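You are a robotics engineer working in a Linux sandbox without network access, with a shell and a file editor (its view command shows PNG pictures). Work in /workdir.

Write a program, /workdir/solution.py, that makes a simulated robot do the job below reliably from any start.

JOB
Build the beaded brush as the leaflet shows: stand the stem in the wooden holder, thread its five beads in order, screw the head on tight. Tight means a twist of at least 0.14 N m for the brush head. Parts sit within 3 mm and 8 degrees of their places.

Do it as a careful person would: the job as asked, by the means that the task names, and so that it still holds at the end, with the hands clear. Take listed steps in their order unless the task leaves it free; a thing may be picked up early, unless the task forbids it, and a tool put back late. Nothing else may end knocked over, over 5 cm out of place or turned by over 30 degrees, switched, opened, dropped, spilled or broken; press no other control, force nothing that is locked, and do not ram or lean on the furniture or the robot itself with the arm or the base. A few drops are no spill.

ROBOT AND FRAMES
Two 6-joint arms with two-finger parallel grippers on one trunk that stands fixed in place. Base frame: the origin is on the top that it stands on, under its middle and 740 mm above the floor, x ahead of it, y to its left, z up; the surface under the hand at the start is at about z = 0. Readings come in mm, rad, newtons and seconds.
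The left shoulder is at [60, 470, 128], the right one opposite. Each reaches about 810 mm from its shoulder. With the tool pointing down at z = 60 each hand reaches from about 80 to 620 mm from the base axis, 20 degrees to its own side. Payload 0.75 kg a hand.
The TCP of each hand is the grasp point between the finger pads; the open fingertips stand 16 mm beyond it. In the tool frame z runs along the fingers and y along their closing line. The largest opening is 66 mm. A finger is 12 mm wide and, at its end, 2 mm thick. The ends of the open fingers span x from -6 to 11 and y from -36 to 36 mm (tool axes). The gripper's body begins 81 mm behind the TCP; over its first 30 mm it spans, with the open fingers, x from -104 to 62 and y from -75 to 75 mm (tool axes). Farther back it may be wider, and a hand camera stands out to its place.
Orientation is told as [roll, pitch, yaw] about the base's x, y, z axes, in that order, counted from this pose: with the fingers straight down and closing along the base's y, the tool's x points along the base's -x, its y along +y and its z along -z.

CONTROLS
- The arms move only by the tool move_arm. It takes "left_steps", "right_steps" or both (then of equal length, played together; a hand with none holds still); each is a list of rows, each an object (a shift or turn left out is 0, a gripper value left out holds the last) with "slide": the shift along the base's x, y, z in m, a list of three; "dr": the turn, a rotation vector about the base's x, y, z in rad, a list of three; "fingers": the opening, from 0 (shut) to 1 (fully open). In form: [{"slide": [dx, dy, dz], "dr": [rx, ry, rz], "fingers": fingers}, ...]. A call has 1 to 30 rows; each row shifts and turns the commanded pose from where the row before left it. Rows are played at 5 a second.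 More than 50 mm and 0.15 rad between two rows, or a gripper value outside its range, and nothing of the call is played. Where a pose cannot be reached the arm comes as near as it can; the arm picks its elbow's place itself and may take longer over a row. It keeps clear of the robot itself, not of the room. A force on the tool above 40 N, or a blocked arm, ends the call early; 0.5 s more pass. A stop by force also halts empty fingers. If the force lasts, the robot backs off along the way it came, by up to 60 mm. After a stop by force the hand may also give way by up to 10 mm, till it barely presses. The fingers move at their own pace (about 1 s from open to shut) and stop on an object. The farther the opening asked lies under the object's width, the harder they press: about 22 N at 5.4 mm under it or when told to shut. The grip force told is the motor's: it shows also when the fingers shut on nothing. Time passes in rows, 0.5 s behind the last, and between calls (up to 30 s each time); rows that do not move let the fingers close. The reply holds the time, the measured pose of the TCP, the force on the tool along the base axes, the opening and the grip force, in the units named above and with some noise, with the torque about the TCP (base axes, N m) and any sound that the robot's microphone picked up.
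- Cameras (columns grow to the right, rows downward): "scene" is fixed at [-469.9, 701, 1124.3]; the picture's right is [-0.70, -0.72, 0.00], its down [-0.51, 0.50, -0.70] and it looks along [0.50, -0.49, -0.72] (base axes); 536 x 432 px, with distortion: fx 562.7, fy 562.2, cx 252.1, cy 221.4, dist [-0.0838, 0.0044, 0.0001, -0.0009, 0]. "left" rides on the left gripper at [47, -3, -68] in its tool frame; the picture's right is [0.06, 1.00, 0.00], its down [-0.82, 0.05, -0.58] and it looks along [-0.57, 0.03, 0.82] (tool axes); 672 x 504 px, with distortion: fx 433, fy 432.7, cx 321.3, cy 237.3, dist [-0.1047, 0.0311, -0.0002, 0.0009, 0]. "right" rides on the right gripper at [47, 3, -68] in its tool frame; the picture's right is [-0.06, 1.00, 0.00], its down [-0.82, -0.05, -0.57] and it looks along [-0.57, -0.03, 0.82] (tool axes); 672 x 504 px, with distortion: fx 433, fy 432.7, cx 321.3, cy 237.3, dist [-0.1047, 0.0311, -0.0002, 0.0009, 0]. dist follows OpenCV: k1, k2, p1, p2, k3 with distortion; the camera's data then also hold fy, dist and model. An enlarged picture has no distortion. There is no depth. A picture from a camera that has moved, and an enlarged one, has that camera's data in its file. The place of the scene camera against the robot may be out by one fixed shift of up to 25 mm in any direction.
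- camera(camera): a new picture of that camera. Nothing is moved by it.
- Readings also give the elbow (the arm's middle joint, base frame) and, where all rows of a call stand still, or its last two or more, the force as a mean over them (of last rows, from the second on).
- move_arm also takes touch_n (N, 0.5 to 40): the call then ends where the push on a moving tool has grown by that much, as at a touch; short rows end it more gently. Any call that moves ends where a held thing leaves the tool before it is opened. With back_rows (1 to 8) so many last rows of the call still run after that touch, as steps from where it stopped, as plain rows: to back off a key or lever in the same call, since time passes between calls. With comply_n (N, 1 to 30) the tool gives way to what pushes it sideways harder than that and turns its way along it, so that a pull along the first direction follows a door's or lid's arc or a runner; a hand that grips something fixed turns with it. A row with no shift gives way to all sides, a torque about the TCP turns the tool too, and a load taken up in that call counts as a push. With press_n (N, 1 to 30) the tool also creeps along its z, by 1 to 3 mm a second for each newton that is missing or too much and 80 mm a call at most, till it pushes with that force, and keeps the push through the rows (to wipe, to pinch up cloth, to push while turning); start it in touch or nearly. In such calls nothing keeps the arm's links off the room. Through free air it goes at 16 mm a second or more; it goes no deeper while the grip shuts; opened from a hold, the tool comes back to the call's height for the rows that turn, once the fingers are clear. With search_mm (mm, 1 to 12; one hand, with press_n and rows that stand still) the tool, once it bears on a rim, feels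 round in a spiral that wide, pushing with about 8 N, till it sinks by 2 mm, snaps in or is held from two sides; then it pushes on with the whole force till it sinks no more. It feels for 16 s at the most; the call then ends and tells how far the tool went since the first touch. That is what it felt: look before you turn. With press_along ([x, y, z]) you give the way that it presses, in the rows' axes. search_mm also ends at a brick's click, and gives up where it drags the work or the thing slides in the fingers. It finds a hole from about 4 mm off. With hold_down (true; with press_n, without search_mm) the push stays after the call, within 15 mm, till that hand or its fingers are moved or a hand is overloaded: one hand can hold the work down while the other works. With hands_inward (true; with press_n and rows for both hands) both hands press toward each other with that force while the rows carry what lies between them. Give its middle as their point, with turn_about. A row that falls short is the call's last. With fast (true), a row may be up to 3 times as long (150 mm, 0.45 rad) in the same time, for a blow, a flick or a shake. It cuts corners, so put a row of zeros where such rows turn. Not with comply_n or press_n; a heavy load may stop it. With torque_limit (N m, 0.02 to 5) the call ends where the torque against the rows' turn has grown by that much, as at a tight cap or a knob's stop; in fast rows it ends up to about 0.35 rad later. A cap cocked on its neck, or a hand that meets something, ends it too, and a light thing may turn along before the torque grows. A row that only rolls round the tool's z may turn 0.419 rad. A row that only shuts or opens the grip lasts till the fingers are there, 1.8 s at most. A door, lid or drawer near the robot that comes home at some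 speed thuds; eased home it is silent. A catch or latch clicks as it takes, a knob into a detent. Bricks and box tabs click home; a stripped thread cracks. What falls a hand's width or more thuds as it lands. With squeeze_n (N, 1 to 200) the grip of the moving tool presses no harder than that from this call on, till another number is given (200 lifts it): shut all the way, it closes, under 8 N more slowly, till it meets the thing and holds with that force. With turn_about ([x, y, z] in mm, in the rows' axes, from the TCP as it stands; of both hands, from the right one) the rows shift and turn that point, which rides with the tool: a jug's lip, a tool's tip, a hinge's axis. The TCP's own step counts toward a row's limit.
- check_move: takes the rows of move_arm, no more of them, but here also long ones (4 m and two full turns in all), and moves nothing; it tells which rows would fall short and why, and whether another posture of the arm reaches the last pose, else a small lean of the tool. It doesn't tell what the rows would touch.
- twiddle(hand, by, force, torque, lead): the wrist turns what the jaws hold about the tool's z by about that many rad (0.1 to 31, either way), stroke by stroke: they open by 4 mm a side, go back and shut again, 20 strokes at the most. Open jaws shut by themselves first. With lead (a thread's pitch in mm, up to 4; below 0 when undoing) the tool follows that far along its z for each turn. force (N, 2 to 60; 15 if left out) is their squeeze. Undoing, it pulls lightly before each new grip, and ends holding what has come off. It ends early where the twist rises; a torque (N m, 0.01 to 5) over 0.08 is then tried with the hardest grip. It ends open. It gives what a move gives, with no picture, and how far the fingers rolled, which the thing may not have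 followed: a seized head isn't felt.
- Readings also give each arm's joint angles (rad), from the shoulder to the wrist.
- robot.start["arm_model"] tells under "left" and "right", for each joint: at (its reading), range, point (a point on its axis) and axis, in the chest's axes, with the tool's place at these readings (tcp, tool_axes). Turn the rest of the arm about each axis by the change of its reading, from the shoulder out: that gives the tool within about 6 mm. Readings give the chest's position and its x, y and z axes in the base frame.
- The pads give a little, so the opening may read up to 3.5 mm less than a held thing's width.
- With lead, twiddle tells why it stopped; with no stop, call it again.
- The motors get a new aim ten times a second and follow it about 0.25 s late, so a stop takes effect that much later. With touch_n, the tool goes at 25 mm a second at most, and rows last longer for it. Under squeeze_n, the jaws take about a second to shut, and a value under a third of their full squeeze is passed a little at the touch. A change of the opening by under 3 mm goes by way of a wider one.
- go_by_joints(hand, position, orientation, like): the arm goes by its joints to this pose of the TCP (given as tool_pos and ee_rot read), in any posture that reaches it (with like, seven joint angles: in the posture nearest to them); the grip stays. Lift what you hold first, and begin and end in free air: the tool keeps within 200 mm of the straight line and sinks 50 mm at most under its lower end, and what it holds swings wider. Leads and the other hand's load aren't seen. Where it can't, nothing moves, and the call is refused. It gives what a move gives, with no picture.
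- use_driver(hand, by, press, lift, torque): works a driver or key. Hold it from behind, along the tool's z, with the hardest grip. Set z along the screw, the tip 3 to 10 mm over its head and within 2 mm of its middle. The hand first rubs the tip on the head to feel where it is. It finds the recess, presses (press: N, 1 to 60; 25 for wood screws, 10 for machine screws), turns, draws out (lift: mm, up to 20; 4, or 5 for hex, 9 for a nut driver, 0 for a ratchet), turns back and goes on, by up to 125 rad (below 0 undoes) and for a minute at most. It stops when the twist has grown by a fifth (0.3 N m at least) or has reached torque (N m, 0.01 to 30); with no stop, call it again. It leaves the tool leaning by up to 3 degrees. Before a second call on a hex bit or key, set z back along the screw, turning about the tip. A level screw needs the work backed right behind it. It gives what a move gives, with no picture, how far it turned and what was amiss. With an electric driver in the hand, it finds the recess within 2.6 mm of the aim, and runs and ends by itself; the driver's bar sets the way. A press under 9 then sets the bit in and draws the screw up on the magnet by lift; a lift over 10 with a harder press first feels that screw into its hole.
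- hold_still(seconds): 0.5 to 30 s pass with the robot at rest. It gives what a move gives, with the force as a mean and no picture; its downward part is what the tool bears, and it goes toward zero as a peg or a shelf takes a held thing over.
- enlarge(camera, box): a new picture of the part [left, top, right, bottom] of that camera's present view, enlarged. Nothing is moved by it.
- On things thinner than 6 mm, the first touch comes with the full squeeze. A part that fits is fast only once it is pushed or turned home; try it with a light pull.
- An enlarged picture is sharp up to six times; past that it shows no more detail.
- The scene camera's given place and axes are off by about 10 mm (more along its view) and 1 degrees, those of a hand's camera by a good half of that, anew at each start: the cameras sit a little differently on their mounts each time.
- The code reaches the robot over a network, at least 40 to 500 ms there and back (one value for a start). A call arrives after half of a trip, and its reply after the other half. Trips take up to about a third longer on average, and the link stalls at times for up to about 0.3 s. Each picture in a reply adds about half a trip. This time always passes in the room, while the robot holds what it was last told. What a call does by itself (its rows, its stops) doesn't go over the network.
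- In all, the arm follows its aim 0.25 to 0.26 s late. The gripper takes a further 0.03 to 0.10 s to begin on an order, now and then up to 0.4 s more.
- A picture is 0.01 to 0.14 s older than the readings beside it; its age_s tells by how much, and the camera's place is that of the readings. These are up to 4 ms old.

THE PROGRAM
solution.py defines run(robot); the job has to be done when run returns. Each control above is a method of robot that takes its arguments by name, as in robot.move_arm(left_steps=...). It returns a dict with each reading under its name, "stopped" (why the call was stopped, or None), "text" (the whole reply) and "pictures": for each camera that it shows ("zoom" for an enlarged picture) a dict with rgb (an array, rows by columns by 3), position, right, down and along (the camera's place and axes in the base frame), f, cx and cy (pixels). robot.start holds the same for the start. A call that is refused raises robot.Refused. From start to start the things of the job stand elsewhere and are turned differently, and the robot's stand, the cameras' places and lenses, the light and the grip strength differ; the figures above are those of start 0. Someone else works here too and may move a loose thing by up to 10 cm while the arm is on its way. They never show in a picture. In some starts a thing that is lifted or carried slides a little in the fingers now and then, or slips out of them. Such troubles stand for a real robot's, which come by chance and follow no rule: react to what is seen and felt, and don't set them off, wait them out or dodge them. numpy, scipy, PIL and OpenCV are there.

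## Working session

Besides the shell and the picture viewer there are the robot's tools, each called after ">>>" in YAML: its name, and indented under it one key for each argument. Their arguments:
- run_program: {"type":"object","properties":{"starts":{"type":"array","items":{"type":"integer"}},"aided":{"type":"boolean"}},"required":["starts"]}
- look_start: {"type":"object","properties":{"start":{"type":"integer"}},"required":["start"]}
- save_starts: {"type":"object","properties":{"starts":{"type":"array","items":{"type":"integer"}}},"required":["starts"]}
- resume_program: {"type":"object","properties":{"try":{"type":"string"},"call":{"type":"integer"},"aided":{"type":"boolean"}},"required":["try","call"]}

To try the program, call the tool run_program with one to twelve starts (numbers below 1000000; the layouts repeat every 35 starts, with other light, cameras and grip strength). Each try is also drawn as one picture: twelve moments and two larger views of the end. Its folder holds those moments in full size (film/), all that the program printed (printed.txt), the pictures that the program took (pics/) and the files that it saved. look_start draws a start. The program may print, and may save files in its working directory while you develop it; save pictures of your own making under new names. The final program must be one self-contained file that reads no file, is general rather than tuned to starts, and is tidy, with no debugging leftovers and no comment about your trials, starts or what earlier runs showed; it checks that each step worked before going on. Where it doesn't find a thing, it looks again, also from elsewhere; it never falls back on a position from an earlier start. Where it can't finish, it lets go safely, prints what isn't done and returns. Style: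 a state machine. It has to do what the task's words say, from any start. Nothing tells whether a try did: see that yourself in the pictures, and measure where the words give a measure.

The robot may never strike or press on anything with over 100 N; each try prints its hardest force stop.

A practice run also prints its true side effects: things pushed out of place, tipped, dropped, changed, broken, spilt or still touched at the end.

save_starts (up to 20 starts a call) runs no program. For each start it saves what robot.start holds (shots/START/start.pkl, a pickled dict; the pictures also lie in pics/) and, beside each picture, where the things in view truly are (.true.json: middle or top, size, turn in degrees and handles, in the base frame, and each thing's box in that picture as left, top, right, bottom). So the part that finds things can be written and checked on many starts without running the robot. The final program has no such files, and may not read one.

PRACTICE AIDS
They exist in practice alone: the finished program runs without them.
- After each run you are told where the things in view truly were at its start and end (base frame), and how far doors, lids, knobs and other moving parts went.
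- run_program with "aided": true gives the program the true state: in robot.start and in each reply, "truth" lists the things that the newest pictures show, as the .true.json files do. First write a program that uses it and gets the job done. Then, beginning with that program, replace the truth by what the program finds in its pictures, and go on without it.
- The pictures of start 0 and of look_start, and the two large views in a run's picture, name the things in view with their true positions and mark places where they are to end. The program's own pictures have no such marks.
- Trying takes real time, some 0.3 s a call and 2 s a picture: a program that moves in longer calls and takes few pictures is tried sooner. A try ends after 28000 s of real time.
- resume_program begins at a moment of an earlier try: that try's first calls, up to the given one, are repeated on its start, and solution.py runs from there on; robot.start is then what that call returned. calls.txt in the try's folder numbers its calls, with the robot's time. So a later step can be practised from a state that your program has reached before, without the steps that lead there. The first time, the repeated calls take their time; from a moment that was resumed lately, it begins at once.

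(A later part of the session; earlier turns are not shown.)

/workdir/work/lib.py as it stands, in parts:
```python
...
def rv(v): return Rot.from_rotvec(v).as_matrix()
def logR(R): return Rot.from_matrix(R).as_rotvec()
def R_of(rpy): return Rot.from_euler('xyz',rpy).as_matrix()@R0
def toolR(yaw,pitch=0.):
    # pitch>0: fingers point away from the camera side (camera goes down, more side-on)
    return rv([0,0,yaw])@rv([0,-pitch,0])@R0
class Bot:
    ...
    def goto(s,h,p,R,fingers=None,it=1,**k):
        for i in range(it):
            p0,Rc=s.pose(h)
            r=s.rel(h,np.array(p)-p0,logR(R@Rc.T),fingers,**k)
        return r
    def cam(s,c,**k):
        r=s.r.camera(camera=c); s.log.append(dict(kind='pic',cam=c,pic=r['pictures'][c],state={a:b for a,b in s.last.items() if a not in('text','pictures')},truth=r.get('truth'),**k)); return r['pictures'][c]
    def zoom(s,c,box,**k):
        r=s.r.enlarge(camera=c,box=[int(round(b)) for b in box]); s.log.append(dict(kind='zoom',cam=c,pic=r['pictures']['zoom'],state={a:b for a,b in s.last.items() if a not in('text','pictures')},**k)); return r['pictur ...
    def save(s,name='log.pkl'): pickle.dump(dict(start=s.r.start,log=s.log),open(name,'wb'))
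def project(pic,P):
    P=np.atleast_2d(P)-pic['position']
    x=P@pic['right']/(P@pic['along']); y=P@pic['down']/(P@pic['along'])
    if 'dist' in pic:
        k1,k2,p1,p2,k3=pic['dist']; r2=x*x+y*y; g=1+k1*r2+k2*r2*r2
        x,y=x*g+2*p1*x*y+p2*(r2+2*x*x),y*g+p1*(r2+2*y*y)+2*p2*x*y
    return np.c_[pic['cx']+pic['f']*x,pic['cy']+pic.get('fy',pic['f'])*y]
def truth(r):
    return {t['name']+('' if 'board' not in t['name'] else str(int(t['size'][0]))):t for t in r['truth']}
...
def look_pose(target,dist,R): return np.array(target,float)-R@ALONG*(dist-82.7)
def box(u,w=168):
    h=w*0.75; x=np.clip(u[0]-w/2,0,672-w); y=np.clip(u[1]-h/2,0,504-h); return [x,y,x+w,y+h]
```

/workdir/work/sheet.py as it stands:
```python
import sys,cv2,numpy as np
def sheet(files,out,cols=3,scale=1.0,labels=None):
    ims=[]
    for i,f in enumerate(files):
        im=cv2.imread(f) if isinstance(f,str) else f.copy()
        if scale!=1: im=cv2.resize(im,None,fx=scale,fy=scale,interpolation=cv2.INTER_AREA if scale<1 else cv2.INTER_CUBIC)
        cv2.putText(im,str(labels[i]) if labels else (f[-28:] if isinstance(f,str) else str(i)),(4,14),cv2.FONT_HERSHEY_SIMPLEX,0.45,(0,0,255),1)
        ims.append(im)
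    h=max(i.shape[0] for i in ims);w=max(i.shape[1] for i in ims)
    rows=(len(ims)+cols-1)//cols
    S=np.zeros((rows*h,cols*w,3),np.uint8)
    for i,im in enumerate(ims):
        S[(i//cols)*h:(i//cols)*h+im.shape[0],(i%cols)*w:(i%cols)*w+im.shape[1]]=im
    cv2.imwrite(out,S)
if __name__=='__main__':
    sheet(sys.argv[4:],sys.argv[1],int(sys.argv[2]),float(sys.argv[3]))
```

>>> run_program:
  starts: [9,15,21]
  aided: true

```text
start 9: the program ran to its end; ended at 149 s after 112 calls; force stops 0; side effects: none; picture: runs/007_start9/film.png
truly, at the start (base frame, mm): brush stem middle [357.0, -278.0, 68.0], turned -76.0 degrees; teal bead middle [126.0, 187.0, 9.0], turned -63.0 degrees; white bead middle [389.0, -24.0, 7.0], turned 37.0 degrees; pink bead middle [380.0, -144.0, 10.0], turned -175.0 degrees; gold bead middle [147.0, -64.0, 6.0], turned 174.0 degrees; purple bead middle [237.0, -62.0, 9.0], turned 89.0 degrees; brush head middle [252.0, -124.0, 35.0], turned 74.0 degrees; parts board middle [320.0, 110.0, 9.0], turned -90.0 degrees; black bead middle [295.0, 135.0, 17.0], turned -90.0 degrees; orange bead middle [345.0, 160.0, 19.0], turned -90.0 degrees; leaflet middle [592.0, 2.0, 133.0], turned -84.0 degrees; parts board middle [364.0, -307.0, 12.0], turned -76.0 degrees
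truly, at the end (base frame, mm): brush stem middle [357.0, -278.0, 68.0], turned -76.0 degrees; teal bead middle [126.0, 187.0, 9.0], turned -63.0 degrees; white bead middle [389.0, -24.0, 7.0], turned 37.0 degrees; pink bead middle [380.0, -144.0, 10.0], turned -175.0 degrees; gold bead middle [147.0, -64.0, 6.0], turned 174.0 degrees; purple bead middle [237.0, -62.0, 9.0], turned 89.0 degrees; brush head middle [252.0, -124.0, 35.0], turned 74.0 degrees; parts board middle [364.0, -307.0, 12.0], turned -76.0 degrees; orange bead middle [345.0, 160.0, 19.0], turned -90.0 degrees; black bead middle [295.0, 135.0, 17.0], turned -90.0 degrees; parts board middle [320.0, 110.0, 9.0], turned -90.0 degrees
right [-1.9 -3.1  5.6] [0.87 0.36 0.43]
right [-1.3 -2.  -4.8] [0.35 0.81 0.35]
right [-0.4 -0.4 -0.2] [-0.42  0.32 -0.3 ]
right [ 2.2  1.  -1.9] [-1.26 -0.52  0.56]
right [ -0.2   4.5 -10.9] [-2.1   1.96 -0.15]
right [ 0.2 -1.6  8.8] [ 0.06 -1.36  0.14]
right [ 1.2 -1.3  5.6] [ 0.89  0.23 -0.76]
right [-1.2 -3.2 -1.2] [-0.54 -0.7   0.19]
right [-2.4  1.6 -0.3] [-0.16  1.14  0.07]
right [ 3.5  3.4 -3.3] [-0.63  0.1   0.23]
right [-1.2 -3.   1.1] [-1.18 -1.12  0.23]
right [-1.4  2.1 -7.1] [-1.01  1.01 -0.75]
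right [-1.2 -2.8  7.4] [1.1  1.27 0.28]
right [ 2.5  0.4 -0.5] [-0.55 -0.    0.34]
right [-3.  -0.4  2.2] [ 0.66  0.1  -0.55]
right [3.1 1.2 2.9] [-0.14 -0.23  0.23]
right [-0.5 -0.9 -3.6] [-0.5  -0.65  0.28]
right [1.  1.6 5.2] [ 0.57 -0.09 -0.16]
right [ 1.3  1.1 -3.9] [-0.52  0.32  0.14]
right [-3.5 -3.8  0.4] [ 0.42  0.34 -0.14]
right [ 2.7  0.1 -3.1] [-0.15  0.38  0.08]
right [-0.2  2.6 -0.8] [-0.49  0.3  -0.17]
right [-0.7 -2.7  2.3] [ 0.76 -0.32  0.17]
right [1.1 3.4 3.6] [-0.39 -0.33  0.2 ]
right [-1.5 -1.2 -3.7] [-0.71  0.14 -0.13]
right [-2.2 -1.4  1. ] [0.48 0.96 0.07]
left [ 0.2  3.6 -0.8] [0.49 0.88 0.38]
left [ 0.7 -6.  -8. ] [ 1.4 -1.1 -0.4]
left [-0.9  1.  10. ] [-1.15  0.42  0.08]
left [ 1.7  1.3 -2.4] [-0.13 -0.54 -0.31]
left [ 0.1 -4.1 -1.9] [0.77 1.49 0.15]
left [-0.4  1.8  1.4] [ 0.49 -0.79  0.23]
left [-0.2  2.2  1.1] [-0.22 -0.78 -0.44]
left [-0.8 -0.1  3.6] [-0.05  0.25  0.25]
left [-0.9  0.7 -2.2] [-0.27  0.48  0.53]
left [ 0.6 -0.4 -1.8] [ 0.18 -0.23 -0.49]

start 15: the program ran to its end; ended at 100 s after 113 calls; force stops 0; side effects: none; picture: runs/007_start15/film.png
truly, at the start (base frame, mm): brush stem middle [123.0, -197.0, 68.0], turned -93.0 degrees; teal bead middle [108.0, 89.0, 9.0], turned 38.0 degrees; white bead middle [314.0, 1.0, 7.0], turned 8.0 degrees; pink bead middle [100.0, -8.0, 10.0], turned 68.0 degrees; gold bead middle [122.0, 42.0, 6.0], turned 2.0 degrees; purple bead middle [320.0, 143.0, 9.0], turned -147.0 degrees; brush head middle [175.0, -224.0, 35.0], turned -161.0 degrees; leaflet middle [465.0, -113.0, 133.0], turned -87.0 degrees; orange bead middle [245.0, 210.0, 19.0], turned -90.0 degrees; parts board middle [122.0, -227.0, 12.0], turned -93.0 degrees; black bead middle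 [195.0, 185.0, 17.0], turned -90.0 degrees; parts board middle [220.0, 160.0, 9.0], turned -90.0 degrees
truly, at the end (base frame, mm): brush stem middle [123.0, -197.0, 68.0], turned -93.0 degrees; teal bead middle [108.0, 89.0, 9.0], turned 38.0 degrees; white bead middle [314.0, 1.0, 7.0], turned 8.0 degrees; pink bead middle [100.0, -8.0, 10.0], turned 68.0 degrees; gold bead middle [122.0, 42.0, 6.0], turned 2.0 degrees; purple bead middle [320.0, 143.0, 9.0], turned -147.0 degrees; brush head middle [175.0, -224.0, 35.0], turned -161.0 degrees; orange bead middle [245.0, 210.0, 19.0], turned -90.0 degrees; black bead middle [195.0, 185.0, 17.0], turned -90.0 degrees; parts board middle [122.0, -227.0, 12.0], turned -93.0 degrees; parts board middle [220.0, 160.0, 9.0], turned -90.0 degrees; leaflet middle [465.0, -113.0, 133.0], turned -87.0 degrees
right [-3.7 -2.1  3.5] [0.45 1.09 0.42]
right [-1.3 -1.5 -7.1] [-0.69  1.47  0.34]
right [ 4.1 -0.3  1.2] [ 1.05 -0.54 -0.63]
right [0.5 1.3 0.2] [-0.25  0.17  0.69]
right [-0.8  4.7 -8.6] [-0.35  1.   -0.34]
right [-3.6 -3.7  5. ] [-0.84 -0.41  0.37]
right [ 3.1 -0.3  2.3] [ 0.74 -0.3   0.12]
right [-0.1  2.4  1.4] [-0.93 -0.5  -0.2 ]
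right [-2.8 -0.4 -2.2] [ 0.41  1.44 -0.22]
right [ 2.   2.4 -3.5] [-1.21  0.18  0.5 ]
right [-1.2 -4.   3.9] [ 0.43 -1.68  0.22]
right [ 0.3 -1.4 -8.3] [-1.67  1.17 -0.1 ]
right [-1.5  1.2  7.8] [ 1.6   0.62 -0.21]
right [4.4 1.7 2. ] [-0.66 -0.14  0.11]
right [-3.3 -0.7  4.6] [ 0.94 -0.18 -0.14]
right [-1.3  0.6  0.4] [-0.59  0.21  0.12]
right [-0.2 -4.6 -5.7] [ 0.03 -0.55  0.41]
right [1.2 1.8 0.7] [-1.07 -0.32 -0.28]
right [4.4 3.9 0.1] [0.12 1.29 0.26]
right [-5.  -3.3  2.1] [0.79 0.22 0.13]
right [ 3.6 -1.  -2.8] [-0.17 -0.01 -0.08]
right [-0.1  5.4 -3.2] [-0.88  0.9   0.09]
right [-0.3 -4.7  2.7] [ 1.03 -0.82  0.07]
right [1.7 2.7 0.5] [-0.86 -0.26  0.27]
right [-0.9  0.1 -3.3] [-0.6   0.36 -0.28]
right [-1.9 -1.2  6.1] [1.04 0.76 0.08]
left [ 0.1  5.7 -0.4] [ 1.78 -0.88  0.3 ]
left [-3.4 -5.4 -5.9] [ 2.55  1.1  -0.17]
left [1.6 1.8 7.1] [ 0.91 -1.44  0.41]
left [-3.7  1.3  1.7] [-0.5   0.94  0.21]
left [ 2.3 -0.7  0.7] [ 0.38 -0.4  -0.09]
left [-1.   1.9 -0.9] [ 0.21 -0.2   0.04]
left [ 1.3 -2.2  5.4] [-0.48  0.05  0.38]
left [ -0.4  -2.2 -12.1] [ 1.4   0.76 -0.48]
left [ 2.  -1.5  8.1] [-0.95 -1.07  0.14]
left hand would fall short: row 1 (row 1: joint 6 at its end (1 is at the shoulder); short by 22.0 mm and 0.192 rad; another posture of the arm reaches the last pose)
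left [-3.1  4.3  2.3] [-0.57  0.04  0.18]

start 21: the program ran to its end; ended at 129 s after 112 calls; force stops 0; side effects: none; picture: runs/007_start21/film.png
truly, at the start (base frame, mm): brush stem middle [104.0, -213.0, 68.0], turned -69.0 degrees; teal bead middle [65.0, -94.0, 9.0], turned 129.0 degrees; white bead middle [291.0, 2.0, 7.0], turned -21.0 degrees; pink bead middle [138.0, 40.0, 10.0], turned 148.0 degrees; gold bead middle [202.0, -189.0, 6.0], turned 5.0 degrees; purple bead middle [129.0, -74.0, 9.0], turned -129.0 degrees; brush head middle [195.0, -123.0, 35.0], turned -160.0 degrees; leaflet middle [443.0, -59.0, 133.0], turned -85.0 degrees; parts board middle [220.0, 160.0, 9.0], turned -90.0 degrees; black bead middle [195.0, 185.0, 17.0], turned -90.0 degrees; orange bead middle [245.0, 210.0, 19.0], turned -90.0 degrees; parts board middle [115.0, -241.0, 12.0], turned -69.0 degrees
truly, at the end (base frame, mm): brush stem middle [104.0, -213.0, 68.0], turned -69.0 degrees; teal bead middle [65.0, -94.0, 9.0], turned 129.0 degrees; white bead middle [291.0, 2.0, 7.0], turned -21.0 degrees; pink bead middle [138.0, 40.0, 10.0], turned 148.0 degrees; gold bead middle [202.0, -189.0, 6.0], turned 5.0 degrees; purple bead middle [129.0, -74.0, 9.0], turned -129.0 degrees; brush head middle [195.0, -123.0, 35.0], turned -160.0 degrees; orange bead middle [245.0, 210.0, 19.0], turned -90.0 degrees; black bead middle [195.0, 185.0, 17.0], turned -90.0 degrees; parts board middle [115.0, -241.0, 12.0], turned -69.0 degrees; parts board middle [220.0, 160.0, 9.0], turned -90.0 degrees; leaflet middle [443.0, -59.0, 133.0], turned -85.0 degrees
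right [-4.4 -2.5  5.9] [0.5  0.81 0.35]
right [-1.9 -0.6 -5.8] [-0.4   0.74  0.21]
right [ 3.1 -0.  -0.6] [ 0.11  0.23 -0.57]
right [0.3 1.2 2. ] [-0.26 -0.2   0.25]
right [-1.7 -0.3 -1.2] [0.58 0.34 0.1 ]
right [ 3.9  2.4 -8.9] [-1.58  1.    0.03]
right [-2.6 -3.   9.6] [ 1.6  -0.13  0.4 ]
right [1.  2.3 1.1] [-0.79 -0.39  0.  ]
right [-5.6 -0.8 -1.6] [ 0.63  0.35 -0.27]
right [ 1.6 -3.5 -0.1] [-0.31  0.09  0.41]
right [-1.3  3.3  0.3] [ 0.31  0.15 -0.28]
right [4.5 1.1 2.7] [-0.58 -0.05 -0.01]
right [-0.9 -2.9 -2.4] [-0.03 -0.28  0.48]
right [ -0.3   4.7 -11.2] [-2.13 -0.71 -0.13]
right [ 1.6 -2.3 11.1] [0.2  2.27 0.69]
right [-4.4 -1.9  4.2] [ 0.97 -0.3   0.04]
right [  2.5   1.3 -11.3] [-1.3   0.68  0.12]
right [ 0.6 -1.2 11.6] [ 1.49 -0.3  -0.26]
right [-1.7 -0.6 -6.4] [-0.54  0.61 -0.31]
right [ 2.7  3.2 -8.5] [-2.03 -0.01  0.14]
right [-3.3 -4.9  9.5] [0.7  2.14 0.35]
right [ 4.   4.1 -5.5] [-0.45  1.03  0.17]
right [-2.1  1.6  6.8] [-1.17 -1.12 -0.48]
right [ 0.4 -4.3 -2.4] [ 0.44 -0.21 -0.04]
right [ 1.8  3.7 -5.3] [-1.28  0.19 -0.  ]
right [-4.4 -2.1  7. ] [1.3  1.38 0.01]
left [1.  1.1 2.9] [-0.18  0.51 -0.18]
left [ 0.2  1.5 -2.8] [-0.48 -0.24 -0.14]
left [-0.4  0.4  1.4] [ 0.4  -0.08 -0.09]
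left [ 2.4 -2.4  4.4] [-0.24  0.07 -0.02]
left [-3.2  1.9 -5.4] [ 0.18  0.65 -0.07]
left [ 0.9 -1.6 -2. ] [ 0.24 -0.23 -0.11]
left [ -1.3  -3.1 -11.7] [1.94 0.91 0.03]
left [ 2.3 -0.2  8.5] [-1.22 -0.21  0.07]
left [-2.5  2.2  9.2] [-0.11 -1.37  0.42]
left [-0.6  1.7 -6.7] [0.11 0.   0.17]
```

```bash
cd /workdir; ls runs
```

```text
002_start1
004_start0
005_start1
006_start1
007_start15
007_start21
007_start9
```

```bash
cd /workdir; cat > work/pnp.py <<'E'
import sys; sys.path.insert(0,'/workdir/work')
from lib import *
from scipy.optimize import least_squares
def undist(pic,uv):
    K=np.array([[pic['f'],0,pic['cx']],[0,pic.get('fy',pic['f']),pic['cy']],[0,0,1]])
    return cv2.undistortPointsIter(np.array(uv,float).reshape(-1,1,2),K,np.array(pic.get('dist',np.zeros(5))),None,None,(3,30,1e-9)).reshape(-1,2)
def blobs(rgb,name):
    hsv=cv2.cvtColor(cv2.GaussianBlur(rgb,(0,0),0.8),cv2.COLOR_RGB2HSV).astype(int); H,S,V=hsv[...,0]*2,hsv[...,1],hsv[...,2]
    m={'teal':(H>150)&(H<190)&(S>100)&(V>30),'purple':(H>250)&(H<300)&(S>90)&(V>30),'pink':(H>315)&(H<355)&(S>70)&(V>60),'gold':(H>36)&(H<60)&(S>165)&(V>40),'white':(S<35)&(V>150),'orange':(H>15)&(H<33)&(S>175)&(V>90)}[name].astype(np.uint8)
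    cs,_=cv2.findContours(m,cv2.RETR_EXTERNAL,cv2.CHAIN_APPROX_NONE); out=[]
    for c in cs:
        if len(c)<25: continue
        hull=cv2.convexHull(c); A=cv2.contourArea(hull)
        if cv2.contourArea(c)<0.85*A: continue
        M=cv2.moments(hull); x,y,w,h=cv2.boundingRect(c)
        if x<2 or y<2 or x+w>670 or y+h>502 or max(w,h)>1.5*min(w,h): continue
        out.append((M['m10']/M['m00'],M['m01']/M['m00'],np.sqrt(A/np.pi)))
    return out
def obs(run):
    D=pickle.load(open(run+'/log.pkl','rb')); T=truth(D['start']); res=[]
    for e in D['log']:
        if e['kind']!='pic': continue
        pic=e['pic']; P=[];U=[]
        for n in('teal','purple','pink','gold','white','orange'):
            c=np.array(T[n+' bead']['centre']); d=(c-pic['position'])@pic['along']
            if d<30: continue
            u=project(pic,c)[0]; r=433*10.3/d
            B=[b for b in blobs(pic['rgb'],n) if np.hypot(b[0]-u[0],b[1]-u[1])<55 and 0.78<b[2]/r<1.3]
            if len(B)==1: P.append(c);U.append(B[0][:2])
        res.append(dict(h=e['cam'],pic=pic,state=e['state'],P=np.array(P),U=np.array(U)))
    return D,res
if __name__=='__main__':
  for run in sys.argv[1:]:
    D,res=obs(run); print(run)
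    for o in res:
        if len(o['P'])<4: continue
        pic=o['pic']; Rc=np.c_[pic['right'],pic['down'],pic['along']]; xy=undist(pic,o['U']); tcp=np.array(o['state'][o['h']+'_tool_pos'])
        def f(x):
            R=rv(x[:3])@Rc; p=tcp+x[3:]+rv(x[:3])@(pic['position']-tcp); q=(o['P']-p)@R
            return np.r_[((q[:,:2]/q[:,2:]-xy)*433).ravel(),x[3:]/15]
        s=least_squares(f,np.zeros(6),x_scale=[.01]*3+[3]*3)
        q=np.array(o['state'][o['h']+'_joint angles'])[[0,1,3,4,5,6]]
        Rt=R_of(o['state'][o['h']+'_ee_rot'])
        print(o['h'][0],len(o['P']),'q',np.round(q,1),'rot',np.round(np.degrees(s.x[:3]),1),'tool',np.round(np.degrees(Rt.T@s.x[:3]),1),'pos',np.round(s.x[3:]),'rms %.1f'%np.sqrt(np.mean(s.fun[:-3]**2)))
E
python3 work/pnp.py runs/007_start9 runs/007_start21
```

```text
runs/007_start9
r 5 q [ 0.3 -0.6  2.3  0.6  1.4 -1.6] rot [ 0.7 -4.5  2.5] tool [ 2.5 -0.  -4.6] pos [ 1. -8.  5.] rms 0.9
r 5 q [ 0.9 -0.6  2.2  0.2  1.3 -0.5] rot [ 1.9 -3.8  3.6] tool [ 1.9 -2.6 -4.5] pos [-8.  1. 14.] rms 0.8
r 4 q [ 0.3 -0.6  2.4  0.7  1.2 -1.4] rot [ 0.3 -4.9  2.6] tool [ 2.3 -0.8 -5. ] pos [ 1. -7.  2.] rms 0.8
r 4 q [ 0.9  0.1  1.5  0.1  1.5 -1. ] rot [ 2.6 -2.9  3.9] tool [ 3.  -1.6 -4.3] pos [-7.  2. 13.] rms 0.6
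r 4 q [ 1.5  0.3  1.  -0.2  1.7  0.9] rot [ 2.5 -2.2  4.6] tool [-1.9 -3.2 -4.2] pos [-18.  10.  12.] rms 0.2
r 5 q [ 1.3  0.1  1.4 -0.   1.6  0.6] rot [ 2.7 -2.   4.3] tool [-1.1 -3.3 -4.2] pos [-12.  11.  13.] rms 0.7
r 5 q [ 0.6 -0.5  2.1  0.3  1.2 -0.9] rot [ 1.6 -4.2  3.5] tool [ 2.4 -1.9 -4.8] pos [-3. -2.  9.] rms 0.7
r 4 q [ 1.  -0.1  1.6  0.2  1.4 -0.7] rot [ 2.4 -3.3  3.6] tool [ 2.4 -2.1 -4.4] pos [-8.  0. 15.] rms 0.6
l 4 q [ 1.   0.   1.7  0.   1.3 -0.4] rot [ 0.  -0.1 -2.2] tool [0.1 0.1 2.2] pos [ 3.  3. -2.] rms 0.8
l 5 q [ 1.5 -0.3  1.8 -0.2  1.4  0.7] rot [ 1.1 -1.  -1.4] tool [-0.9  0.2  1.8] pos [-2. -3.  3.] rms 0.6
l 4 q [ 1.1 -0.8  2.4 -0.1  1.1  0.2] rot [ 1.8 -0.3 -1.4] tool [-0.6  1.3  1.8] pos [ 1. -2.  7.] rms 0.6
l 4 q [ 1.3  0.2  1.2 -0.1  1.7  0.8] rot [ 0.3  0.2 -1.6] tool [-0.   0.3  1.6] pos [1. 0. 3.] rms 0.5
l 4 q [ 1.6 -0.3  1.7 -0.2  1.5  0.8] rot [ 1.  -0.3 -1.2] tool [-0.5  0.4  1.4] pos [ 1. -4.  5.] rms 0.5
l 4 q [ 0.9 -0.1  1.7  0.   1.5 -0.6] rot [ 0.8 -0.4 -1.8] tool [-0.4  0.8  1.8] pos [ 2.  2. -0.] rms 0.7
l 4 q [1.2 0.2 1.4 0.  1.7 0.1] rot [-0.   0.2 -2. ] tool [-0.   0.1  2. ] pos [3. 3. 1.] rms 0.6Traceback (most recent call last):
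  File "/workdir/work/pnp.py", line 34, in <module>
    D,res=obs(run); print(run)
          ~~~^^^^^
  File "/workdir/work/pnp.py", line 28, in obs
    B=[b for b in blobs(pic['rgb'],n) if np.hypot(b[0]-u[0],b[1]-u[1])<55 and 0.78<b[2]/r<1.3]
                  ~~~~~^^^^^^^^^^^^^^
  File "/workdir/work/pnp.py", line 17, in blobs
    out.append((M['m10']/M['m00'],M['m01']/M['m00'],np.sqrt(A/np.pi)))
                ~~~~~~~~^~~~~~~~~
ZeroDivisionError: float division by zero
```

```bash
cd /workdir; sed -i 's/if cv2.contourArea(c)<0.85\*A: continue/if A<10 or cv2.contourArea(c)<0.85*A: continue/' work/pnp.py; cat > work/kin.py <<'E'
from lib import *
def Rx(a): c,s=np.cos(a),np.sin(a); return np.array([[1,0,0],[0,c,-s],[0,s,c]])
def Ry(a): c,s=np.cos(a),np.sin(a); return np.array([[c,0,s],[0,1,0],[-s,0,c]])
def Rz(a): c,s=np.cos(a),np.sin(a); return np.array([[c,-s,0],[s,c,0],[0,0,1]])
def fk(h,q,full=False):
    s=1 if h=='right' else -1
    p0=np.array([60,-470*s,128.]); R=Rz(s*q[0]); a0=np.array([0,0,s*1.]); a1=R[:,1].copy()
    R=R@Ry(q[1]); p1=p0+R@[59.55,0,300]
    R=R@Ry(q[2]); a3=s*R[:,2]; p2=p1+R@[0,0,300]
    R=R@Rz(s*q[3]); a4=R[:,1].copy(); R=R@Ry(q[4])@Rz(s*q[5]); p3=p2+R@[0,0,199.7]
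    if full: return p3,R,[p0,p0,p1,p1,p2,p2],[a0,a1,a1,a3,a4,s*R[:,2]]
    return p3,R
def Q(state,h): return np.array(state[h+'_joint angles'])[[0,1,3,4,5,6]]
def grav(h,q):
    p3,R,P,A=fk(h,q,True)
    ms=[(0.8,(P[1]+P[2])/2*0.5+P[2]*0.5,2),(0.75,P[2]*0.5+P[4]*0.5,3),(0.9,P[4]+R@[-8,0,70],6)]
    return np.array([sum(np.cross((c-P[j])/1000,[0,0,-9.81*m])@A[j] for m,c,k in ms if j<k) for j in range(6)])
E
cat > work/fit.py <<'E'
from pnp import *
from kin import *
np.set_printoptions(suppress=True,linewidth=200,precision=2)
for run in sys.argv[1:]:
  D,res=obs(run); print(run)
  for h in('right','left'):
    O=[o for o in res if o['h']==h and len(o['P'])>0]
    E=[];C=[]
    for o in O:
        o['q']=Q(o['state'],h); p,R=fk(h,o['q']); o['p']=np.array(o['state'][h+'_tool_pos']); o['R']=R_of(o['state'][h+'_ee_rot'])
        E.append(np.r_[o['p']-p,np.degrees(logR(o['R']@R.T))]); pic=o['pic']; Rc=np.c_[pic['right'],pic['down'],pic['along']]
        o['Rc']=Rc; o['xy']=undist(pic,o['U']); C.append(np.r_[o['R'].T@(pic['position']-o['p']),np.degrees(logR(o['R'].T@Rc))]); o['g']=grav(h,o['q'])
    print(h,'fk-read mean',np.mean(E,0),'sd',np.std(E,0)); print('  cam',np.mean(C,0),np.std(C,0))
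    for useg in(0,1):
        def f(x):
            r=[]
            for o in O:
                p0,R0_=fk(h,o['q']); p1,R1=fk(h,o['q']+x[:6]+useg*x[12:18]*o['g'])
                dR=R1@R0_.T; Rt=dR@o['R']; pt=o['p']+p1-p0
                Rc=Rt@rv(x[6:9])@o['R'].T@o['Rc']; pc=pt+Rt@(o['R'].T@(o['pic']['position']-o['p'])+x[9:12])
                q=(o['P']-pc)@Rc; r.append(((q[:,:2]/q[:,2:]-o['xy'])*433).ravel())
            return np.r_[np.concatenate(r),x[:6]/0.1,x[6:9]/0.01,x[9:12]/5,x[12:]/0.03]
        s=least_squares(f,np.zeros(18),x_scale=[.01]*9+[3]*3+[.01]*6,loss='soft_l1')
        print('  n',len(s.fun)-18,'rms %.2f'%np.sqrt(np.mean(s.fun[:-18]**2)),'off',np.degrees(s.x[:6]),'camrot',np.degrees(s.x[6:9]),'campos',s.x[9:12],'flex',np.degrees(s.x[12:]))
E
cd work; python3 fit.py ../runs/007_start9 ../runs/007_start21 ../runs/007_start15
```

```text
../runs/007_start9
right fk-read mean [ 0.06  0.11  0.09  0.05 -0.02 -0.04] sd [0.3  0.21 0.31 0.06 0.05 0.06]
  cam [ 47.15   2.84 -68.81 -26.81 -28.61  90.18] [0.22 0.14 0.19 0.07 0.05 0.04]
  n 156 rms 1.37 off [ 1.15 -0.49  0.3  -0.55 -2.81 -3.25] camrot [ 0.38 -0.41 -0.08] campos [  4.71   8.3  -11.77] flex [0. 0. 0. 0. 0. 0.]
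  n 156 rms 1.16 off [ 1.1  -1.08 -0.17 -0.51 -2.94 -3.24] camrot [ 0.28 -0.54 -0.08] campos [  3.59   7.73 -11.97] flex [-0.    0.07  0.22  0.9   0.02 -0.05]
left fk-read mean [ 0.07 -0.07 -0.09 -0.03 -0.02  0.06] sd [0.21 0.13 0.31 0.05 0.05 0.05]
  cam [ 46.94  -2.55 -68.02 -28.16 -26.46  83.7 ] [0.22 0.2  0.14 0.05 0.06 0.03]
  n 72 rms 0.79 off [ 0.28  0.46 -0.56 -0.91  0.18 -1.34] camrot [-0.25  0.49  0.04] campos [ 1.34 -3.53 -2.42] flex [0. 0. 0. 0. 0. 0.]
  n 72 rms 0.77 off [ 0.27  0.81  1.07 -0.91  0.3  -1.34] camrot [-0.24  0.37  0.03] campos [ 1.97 -3.51 -2.27] flex [-0.   -0.04 -0.47  0.08  0.18  0.  ]
../runs/007_start21
right fk-read mean [ 0.01  0.07 -0.02  0.02  0.01 -0.04] sd [0.22 0.2  0.27 0.07 0.05 0.07]
  cam [ 47.3    2.98 -68.63 -26.91 -28.69  90.24] [0.23 0.23 0.18 0.06 0.07 0.05]
  n 208 rms 1.18 off [ 2.02 -0.07 -0.02 -5.21 -0.54 -1.49] camrot [-0.88  0.09  0.03] campos [-4.95 -2.82 -7.47] flex [0. 0. 0. 0. 0. 0.]
  n 208 rms 1.06 off [ 1.83  0.21 -1.22 -5.08 -0.16 -1.59] camrot [-0.79 -0.16  0.03] campos [-4.21 -1.48 -4.97] flex [-0.   -0.03  0.19  0.68  0.36 -0.02]
left fk-read mean [ 0.16 -0.11 -0.01 -0.02 -0.02  0.05] sd [0.27 0.18 0.37 0.06 0.05 0.05]
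  cam [ 46.84  -2.82 -67.94 -27.96 -26.39  83.73] [0.26 0.12 0.18 0.06 0.03 0.03]
  n 64 rms 0.90 off [-0.33 -0.26  0.36 -1.66  1.45  1.72] camrot [ 0.08  0.53 -0.06] campos [-5.9   6.93  2.15] flex [0. 0. 0. 0. 0. 0.]
  n 64 rms 0.82 off [-0.55  0.24 -3.46 -1.54  2.09  1.5 ] camrot [ 0.02  0.43 -0.07] campos [-5.94  6.18  3.4 ] flex [-0.   -0.03  0.83  0.5  -0.98 -0.  ]
../runs/007_start15
right fk-read mean [-0.01  0.1   0.    0.04  0.02 -0.04] sd [0.31 0.22 0.28 0.05 0.07 0.07]
  cam [ 46.77   2.92 -68.69 -26.87 -28.54  90.22] [0.18 0.19 0.21 0.04 0.04 0.03]
  n 156 rms 0.47 off [-0.39 -0.26  0.28  0.98 -0.44 -0.04] camrot [-0.47 -0.42 -0.02] campos [ 6.81 11.99  1.49] flex [0. 0. 0. 0. 0. 0.]
  n 156 rms 0.44 off [-0.36 -0.44 -0.12  1.   -0.47 -0.01] camrot [-0.49 -0.37 -0.03] campos [ 6.43 11.46  1.22] flex [ 0.    0.02  0.13  0.06 -0.26 -0.  ]
left fk-read mean [ 0.07 -0.11  0.01 -0.04 -0.01  0.02] sd [0.26 0.13 0.21 0.02 0.05 0.06]
  cam [ 47.15  -2.97 -68.08 -28.09 -26.46  83.63] [0.14 0.15 0.14 0.04 0.04 0.04]
  n 50 rms 0.64 off [-1.08  0.39 -0.25  1.1   1.69 -1.91] camrot [ 0.19 -0.56 -0.01] campos [-3.13  3.23 -6.53] flex [0. 0. 0. 0. 0. 0.]
  n 50 rms 0.60 off [-1.05  0.55  0.98  1.07  1.65 -1.88] camrot [ 0.17 -0.62 -0.01] campos [-2.76  3.07 -6.34] flex [-0.   -0.04 -0.32 -0.15  0.05 -0.02]
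```

```bash
cd /workdir/work; cat > sfm.py <<'E'
from pnp import *
from kin import *
import os
np.set_printoptions(suppress=True,linewidth=200,precision=2)
def prep(run):
    D,res=obs(run)
    sift=cv2.SIFT_create(1500,contrastThreshold=0.02)
    for o in res:
        h=o['h']; o['q']=Q(o['state'],h); o['p']=np.array(o['state'][h+'_tool_pos']); o['R']=R_of(o['state'][h+'_ee_rot']); pic=o['pic']
        o['Rc']=np.c_[pic['right'],pic['down'],pic['along']]; o['g']=grav(h,o['q']); o['xy']=undist(pic,o['U']) if len(o['U']) else np.zeros((0,2))
        g=cv2.cvtColor(pic['rgb'],cv2.COLOR_RGB2GRAY); m=(cv2.erode((cv2.GaussianBlur(g,(0,0),5)>70).astype(np.uint8),np.ones((9,9))))
        k,d=sift.detectAndCompute(g,m); o['k']=undist(pic,np.array([a.pt for a in k])-0.25) if k else None; o['d']=d
    return D,res
def campose(o,x):
    h=o['h']; p0,R0_=fk(h,o['q']); p1,R1=fk(h,o['q']+x[:6]+x[12:18]*o['g'])
    Rt=R1@R0_.T@o['R']; pt=o['p']+p1-p0+x[18:21]
    return pt+Rt@(o['R'].T@(o['pic']['position']-o['p'])+x[9:12]),Rt@rv(x[6:9])@o['R'].T@o['Rc']
def tri(C,Dv):
    A=np.eye(3)-Dv[:,:,None]*Dv[:,None,:]; return np.linalg.solve(A.sum(0),np.einsum('nij,nj->i',A,C))
run=sys.argv[1]; D,res=prep(run); O=[o for o in res if o['h']=='right']
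def beads(x):
    r=[]
    for o in O:
        if len(o['P']):
            c,R=campose(o,x); q=(o['P']-c)@R; r.append(((q[:,:2]/q[:,2:]-o['xy'])*433).ravel())
    return np.concatenate(r)
SG=np.r_[[.1]*6,[.01]*3,[10]*3,[1e-6]*6,[1e-3]*3]
x=least_squares(lambda x:np.r_[beads(x),x/SG],np.zeros(21),x_scale=SG,loss='soft_l1').x
bf=cv2.BFMatcher(); M=[]
PS=[campose(o,x) for o in O]
for i in range(len(O)):
    for j in range(i):
        a,b=O[i],O[j]
        if a['d'] is None or b['d'] is None or len(b['d'])<3: continue
        m=[(p.queryIdx,p.trainIdx) for p,q in bf.knnMatch(a['d'],b['d'],2) if p.distance<0.65*q.distance]
        if not m: continue
        m=np.array(m); da=np.c_[a['k'][m[:,0]],np.ones(len(m))]; db=np.c_[b['k'][m[:,1]],np.ones(len(m))]
        da/=np.linalg.norm(da,axis=1)[:,None]; db/=np.linalg.norm(db,axis=1)[:,None]
        n=np.cross(PS[i][0]-PS[j][0],db@PS[j][1].T); n/=np.linalg.norm(n,axis=1)[:,None]
        e=np.abs((n*(da@PS[i][1].T)).sum(1))*433; ok=e<4
        if ok.sum()>=6: M.append((i,j,da[ok][:40],db[ok][:40]))
print('pairs',len(M),sum(len(m[2]) for m in M))
def epi(PS):
    r=[]
    for i,j,da,db in M:
        n=np.cross(PS[i][0]-PS[j][0],db@PS[j][1].T); n/=np.linalg.norm(n,axis=1)[:,None]; r.append((n*(da@PS[i][1].T)).sum(1)*433)
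    return np.concatenate(r)
for name,fl,bs in(('off',1e-6,1e-3),('off+base',1e-6,10),('off+flex',.03,1e-3),('all',.03,10)):
    SG=np.r_[[.1]*6,[.01]*3,[10]*3,[fl]*6,[bs]*3]
    s=least_squares(lambda x:np.r_[epi([campose(o,x) for o in O])/0.7,beads(x),x/SG],x,x_scale=SG,loss='cauchy'); y=s.x
    e=epi([campose(o,y) for o in O])
    print(name,'cost %.0f'%s.cost,'epi med %.2f'%np.median(abs(e)),'beads med %.2f'%np.median(abs(beads(y))),'off',np.degrees(y[:6]),'crot',np.degrees(y[6:9]),'cpos',y[9:12],'flex',np.degrees(y[12:18]),'base',y[18:])
# per-picture joint residuals
n=len(O)
def poses(z):
    return [campose(o,y+np.r_[z[6*i:6*i+6],np.zeros(15)]) for i,o in enumerate(O)]
def ff(z):
    PS=poses(z); r=[(( (lambda q:q[:,:2]/q[:,2:])((o['P']-c)@R)-o['xy'])*433).ravel() for o,(c,R) in zip(O,PS) if len(o['P'])]
    return np.r_[epi(PS)/0.7,np.concatenate(r),z/0.004]
s=least_squares(ff,np.zeros(6*n),x_scale=0.003,loss='cauchy',max_nfev=8); z=s.x.reshape(-1,6)
print('free: epi med %.2f'%np.median(abs(epi(poses(s.x)))),'sd',np.degrees(z.std(0)))
dq=np.diff([o['q'] for o in O],axis=0); G=np.array([o['g'] for o in O])
print('corr w/ direction',np.array([np.degrees(np.mean(z[1:,k]*np.sign(dq[:,k]))) for k in range(6)]),'w/ sign g',np.array([np.degrees(np.mean(z[:,k]*np.sign(G[:,k]))) for k in range(6)]))
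E
for s in 9 21 15; do timeout 180 python3 sfm.py ../runs/007_start$s; done
```

```text
pairs 216 4133
off cost 1495 epi med 0.41 beads med 1.73 off [ 1.29 -0.   -0.09 -0.71 -3.   -3.93] crot [ 0.14 -0.38 -0.  ] cpos [  3.13   5.23 -12.7 ] flex [-0.  0. -0.  0. -0.  0.] base [-0. -0. -0.]
off+base cost 1361 epi med 0.38 beads med 0.44 off [ 0.37 -0.08 -0.24 -0.71 -2.89 -0.93] crot [ 0.09 -0.49 -3.03] cpos [  3.18   2.18 -13.59] flex [ 0. -0. -0.  0. -0.  0.] base [-10.47  -1.13  -3.06]
off+flex cost 1410 epi med 0.37 beads med 1.00 off [ 1.19 -0.01  0.09 -0.67 -3.    0.21] crot [ 0.07 -0.45 -4.11] cpos [  2.98   1.5  -12.3 ] flex [-0.    0.01 -0.01  0.48  0.17 -0.28] base [-0. -0. -0.]
all cost 1341 epi med 0.37 beads med 0.45 off [ 0.39  0.1  -0.13 -0.68 -2.93 -3.48] crot [ 0.09 -0.49 -0.45] cpos [  2.79   4.58 -12.68] flex [-0.    0.   -0.    0.34  0.09  0.6 ] base [-9.78 -0.85  0.42]
free: epi med 0.27 sd [0.09 0.08 0.09 0.08 0.07 0.14]
corr w/ direction [-0.02  0.04  0.03 -0.    0.   -0.05] w/ sign g [ 0.   -0.    0.02 -0.01 -0.01  0.02]
pairs 259 5736
off cost 2135 epi med 0.45 beads med 1.13 off [ 1.84 -0.63 -0.08 -5.21 -0.19 -4.73] crot [-0.55  0.1   2.88] cpos [-4.16  1.09 -8.17] flex [ 0. -0. -0.  0.  0.  0.] base [-0.  0. -0.]
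off+base cost 2067 epi med 0.44 beads med 0.57 off [ 1.46 -0.7  -0.12 -5.2  -0.13 -5.47] crot [-0.53  0.04  3.59] cpos [-4.06  1.72 -8.33] flex [ 0. -0. -0.  0.  0.  0.] base [-3.4   3.97 -5.24]
off+flex cost 2055 epi med 0.42 beads med 0.97 off [ 1.87 -0.47  0.53 -5.19 -0.27 -2.01] crot [-0.55 -0.02  0.1 ] cpos [-3.59 -1.25 -6.71] flex [-0.   -0.02 -0.17  0.28  0.53  5.2 ] base [-0.  0. -0.]
all cost 2012 epi med 0.42 beads med 0.55 off [ 1.42 -0.56  0.59 -5.18 -0.23 -2.01] crot [-0.54 -0.02  0.08] cpos [-3.61 -1.16 -7.15] flex [ 0.   -0.01 -0.18  0.26  0.47  8.24] base [-3.81  3.67 -3.27]
free: epi med 0.32 sd [0.08 0.07 0.08 0.06 0.09 0.11]
corr w/ direction [-0.01 -0.03 -0.01  0.01  0.02 -0.03] w/ sign g [ 0.    0.05  0.01 -0.02 -0.02  0.05]
pairs 244 5243
off cost 1835 epi med 0.39 beads med 0.46 off [-0.25 -0.05  0.21  0.95 -0.55 -0.39] crot [-0.58 -0.36  0.34] cpos [ 5.8  10.86  1.23] flex [-0.  0. -0.  0. -0. -0.] base [-0. -0. -0.]
off+base cost 1817 epi med 0.39 beads med 0.26 off [-0.32 -0.04  0.18  0.95 -0.54 -0.24] crot [-0.59 -0.36  0.2 ] cpos [ 5.7  10.66  1.14] flex [ 0.  0. -0.  0. -0. -0.] base [-0.78 -1.56  0.73]
off+flex cost 1820 epi med 0.38 beads med 0.35 off [-0.3  -0.26  0.    0.97 -0.53 -0.1 ] crot [-0.54 -0.31  0.07] cpos [ 5.51 11.02  0.97] flex [ 0.    0.02  0.09  0.03 -0.14 -0.89] base [-0. -0.  0.]
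all cost 1812 epi med 0.38 beads med 0.27 off [-0.3  -0.16 -0.02  0.96 -0.53 -0.1 ] crot [-0.56 -0.34  0.08] cpos [ 5.62 10.8   1.05] flex [-0.    0.01  0.07  0.01 -0.12 -1.05] base [-0.3  -1.24  0.63]
free: epi med 0.35 sd [0.08 0.09 0.07 0.07 0.08 0.15]
corr w/ direction [ 0.01 -0.02  0.01 -0.01  0.01 -0.02] w/ sign g [ 0.   -0.02  0.01  0.01  0.01 -0.  ]
```

```bash
cd /workdir; cat > solution.py <<'E'
import sys,os
sys.path.insert(0,'/workdir/work')
from lib import *
def run(robot):
    b=Bot(robot); T=truth(robot.start)
    b.goto('left',[300,400,260],toolR(0))
    h='right'
    def shot(name,tgt,dist,yaw,pitch,w,hh=h):
        R=toolR(yaw,pitch); p=look_pose(tgt,dist,R)
        b.goto(hh,[p[0],p[1],max(p[2],190)],R); b.goto(hh,p,R,it=2,extra=2)
        pic=b.cam(hh,name=name); u=project(pic,tgt)[0]+np.array(OFF[hh])*130/dist; b.zoom(hh,box(u,w),name=name)
        b.goto(hh,[p[0],p[1],max(p[2],190)],R)
    OFF={'right':(-30,15),'left':(0,0)}
    c=lambda n:np.array(T[n]['centre'])
    for n,yaw in(('white bead',0.6),('pink bead',2.2),('gold bead',2.0),('teal bead',1.9)):
        shot(n,c(n),150,yaw,0.55,150); shot(n,c(n),140,yaw,-0.5,150)
    shot('head',c('brush head'),170,2.2,0.7,330)
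    shot('head',c('brush head'),170,2.2,0.0,330)
    st=c('brush stem')
    shot('foot',[st[0],st[1],35],170,1.2,0.7,220)
    shot('tip',[st[0],st[1],125],130,1.2,0.95,130)
    shot('holder',[222,-52,15],190,0.6,0.6,330)
    shot('holder',[222,-52,15],190,0.6,-0.5,330)
    # gripper from the other hand
    b.goto('right',[250,-60,200],toolR(0),it=2)
    R=toolR(-np.pi/2,0.96); b.goto('left',look_pose([250,-60,260],330,R),R,it=2); b.cam('left',name='grip side')
    b.zoom('left',box([321,150],220),name='finger side')
    b.goto('right',[250,-60,200],toolR(np.pi/2),it=2); b.cam('left',name='grip front');b.zoom('left',box([321,150],220),name='finger front')
    b.save()
E
```

```text
(no output)
```

>>> run_program:
  starts: [15]
  aided: true

```text
start 15: the program ran to its end; ended at 106 s after 95 calls; force stops 0; side effects: none; picture: runs/008_start15/film.png
truly, at the start (base frame, mm): brush stem middle [123.0, -197.0, 68.0], turned -93.0 degrees; teal bead middle [108.0, 89.0, 9.0], turned 38.0 degrees; white bead middle [314.0, 1.0, 7.0], turned 8.0 degrees; pink bead middle [100.0, -8.0, 10.0], turned 68.0 degrees; gold bead middle [122.0, 42.0, 6.0], turned 2.0 degrees; purple bead middle [320.0, 143.0, 9.0], turned -147.0 degrees; brush head middle [175.0, -224.0, 35.0], turned -161.0 degrees; leaflet middle [465.0, -113.0, 133.0], turned -87.0 degrees; orange bead middle [245.0, 210.0, 19.0], turned -90.0 degrees; parts board middle [122.0, -227.0, 12.0], turned -93.0 degrees; black bead middle [195.0, 185.0, 17.0], turned -90.0 degrees; parts board middle [220.0, 160.0, 9.0], turned -90.0 degrees
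truly, at the end (base frame, mm): brush stem middle [123.0, -197.0, 68.0], turned -93.0 degrees; teal bead middle [108.0, 89.0, 9.0], turned 38.0 degrees; white bead middle [314.0, 1.0, 7.0], turned 8.0 degrees; pink bead middle [100.0, -8.0, 10.0], turned 68.0 degrees; gold bead middle [122.0, 42.0, 6.0], turned 2.0 degrees; purple bead middle [320.0, 143.0, 9.0], turned -147.0 degrees; brush head middle [175.0, -224.0, 35.0], turned -161.0 degrees; orange bead middle [245.0, 210.0, 19.0], turned -90.0 degrees; leaflet middle [465.0, -113.0, 133.0], turned -87.0 degrees; black bead middle [195.0, 185.0, 17.0], turned -90.0 degrees; parts board middle [220.0, 160.0, 9.0], turned -90.0 degrees; parts board middle [122.0, -227.0, 12.0], turned -93.0 degrees
```

```bash
cd /workdir; python3 - <<'E'
import sys; sys.path.insert(0,'work')
from sheet import sheet
import pickle,cv2
D=pickle.load(open('runs/008_start15/log.pkl','rb'))
Z=[e for e in D['log'] if e['kind']=='zoom' or e.get('name','').startswith('grip')]
f=lambda e:cv2.rotate(e['pic']['rgb'][...,::-1],cv2.ROTATE_180)
sheet([f(e) for e in Z[:14]],'work/s0.png',4,0.6,[e['name'] for e in Z[:14]])
sheet([f(e) for e in Z[14:]],'work/s1.png',2,0.9,[e['name'] for e in Z[14:]])
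E
```

```text
(no output)
```

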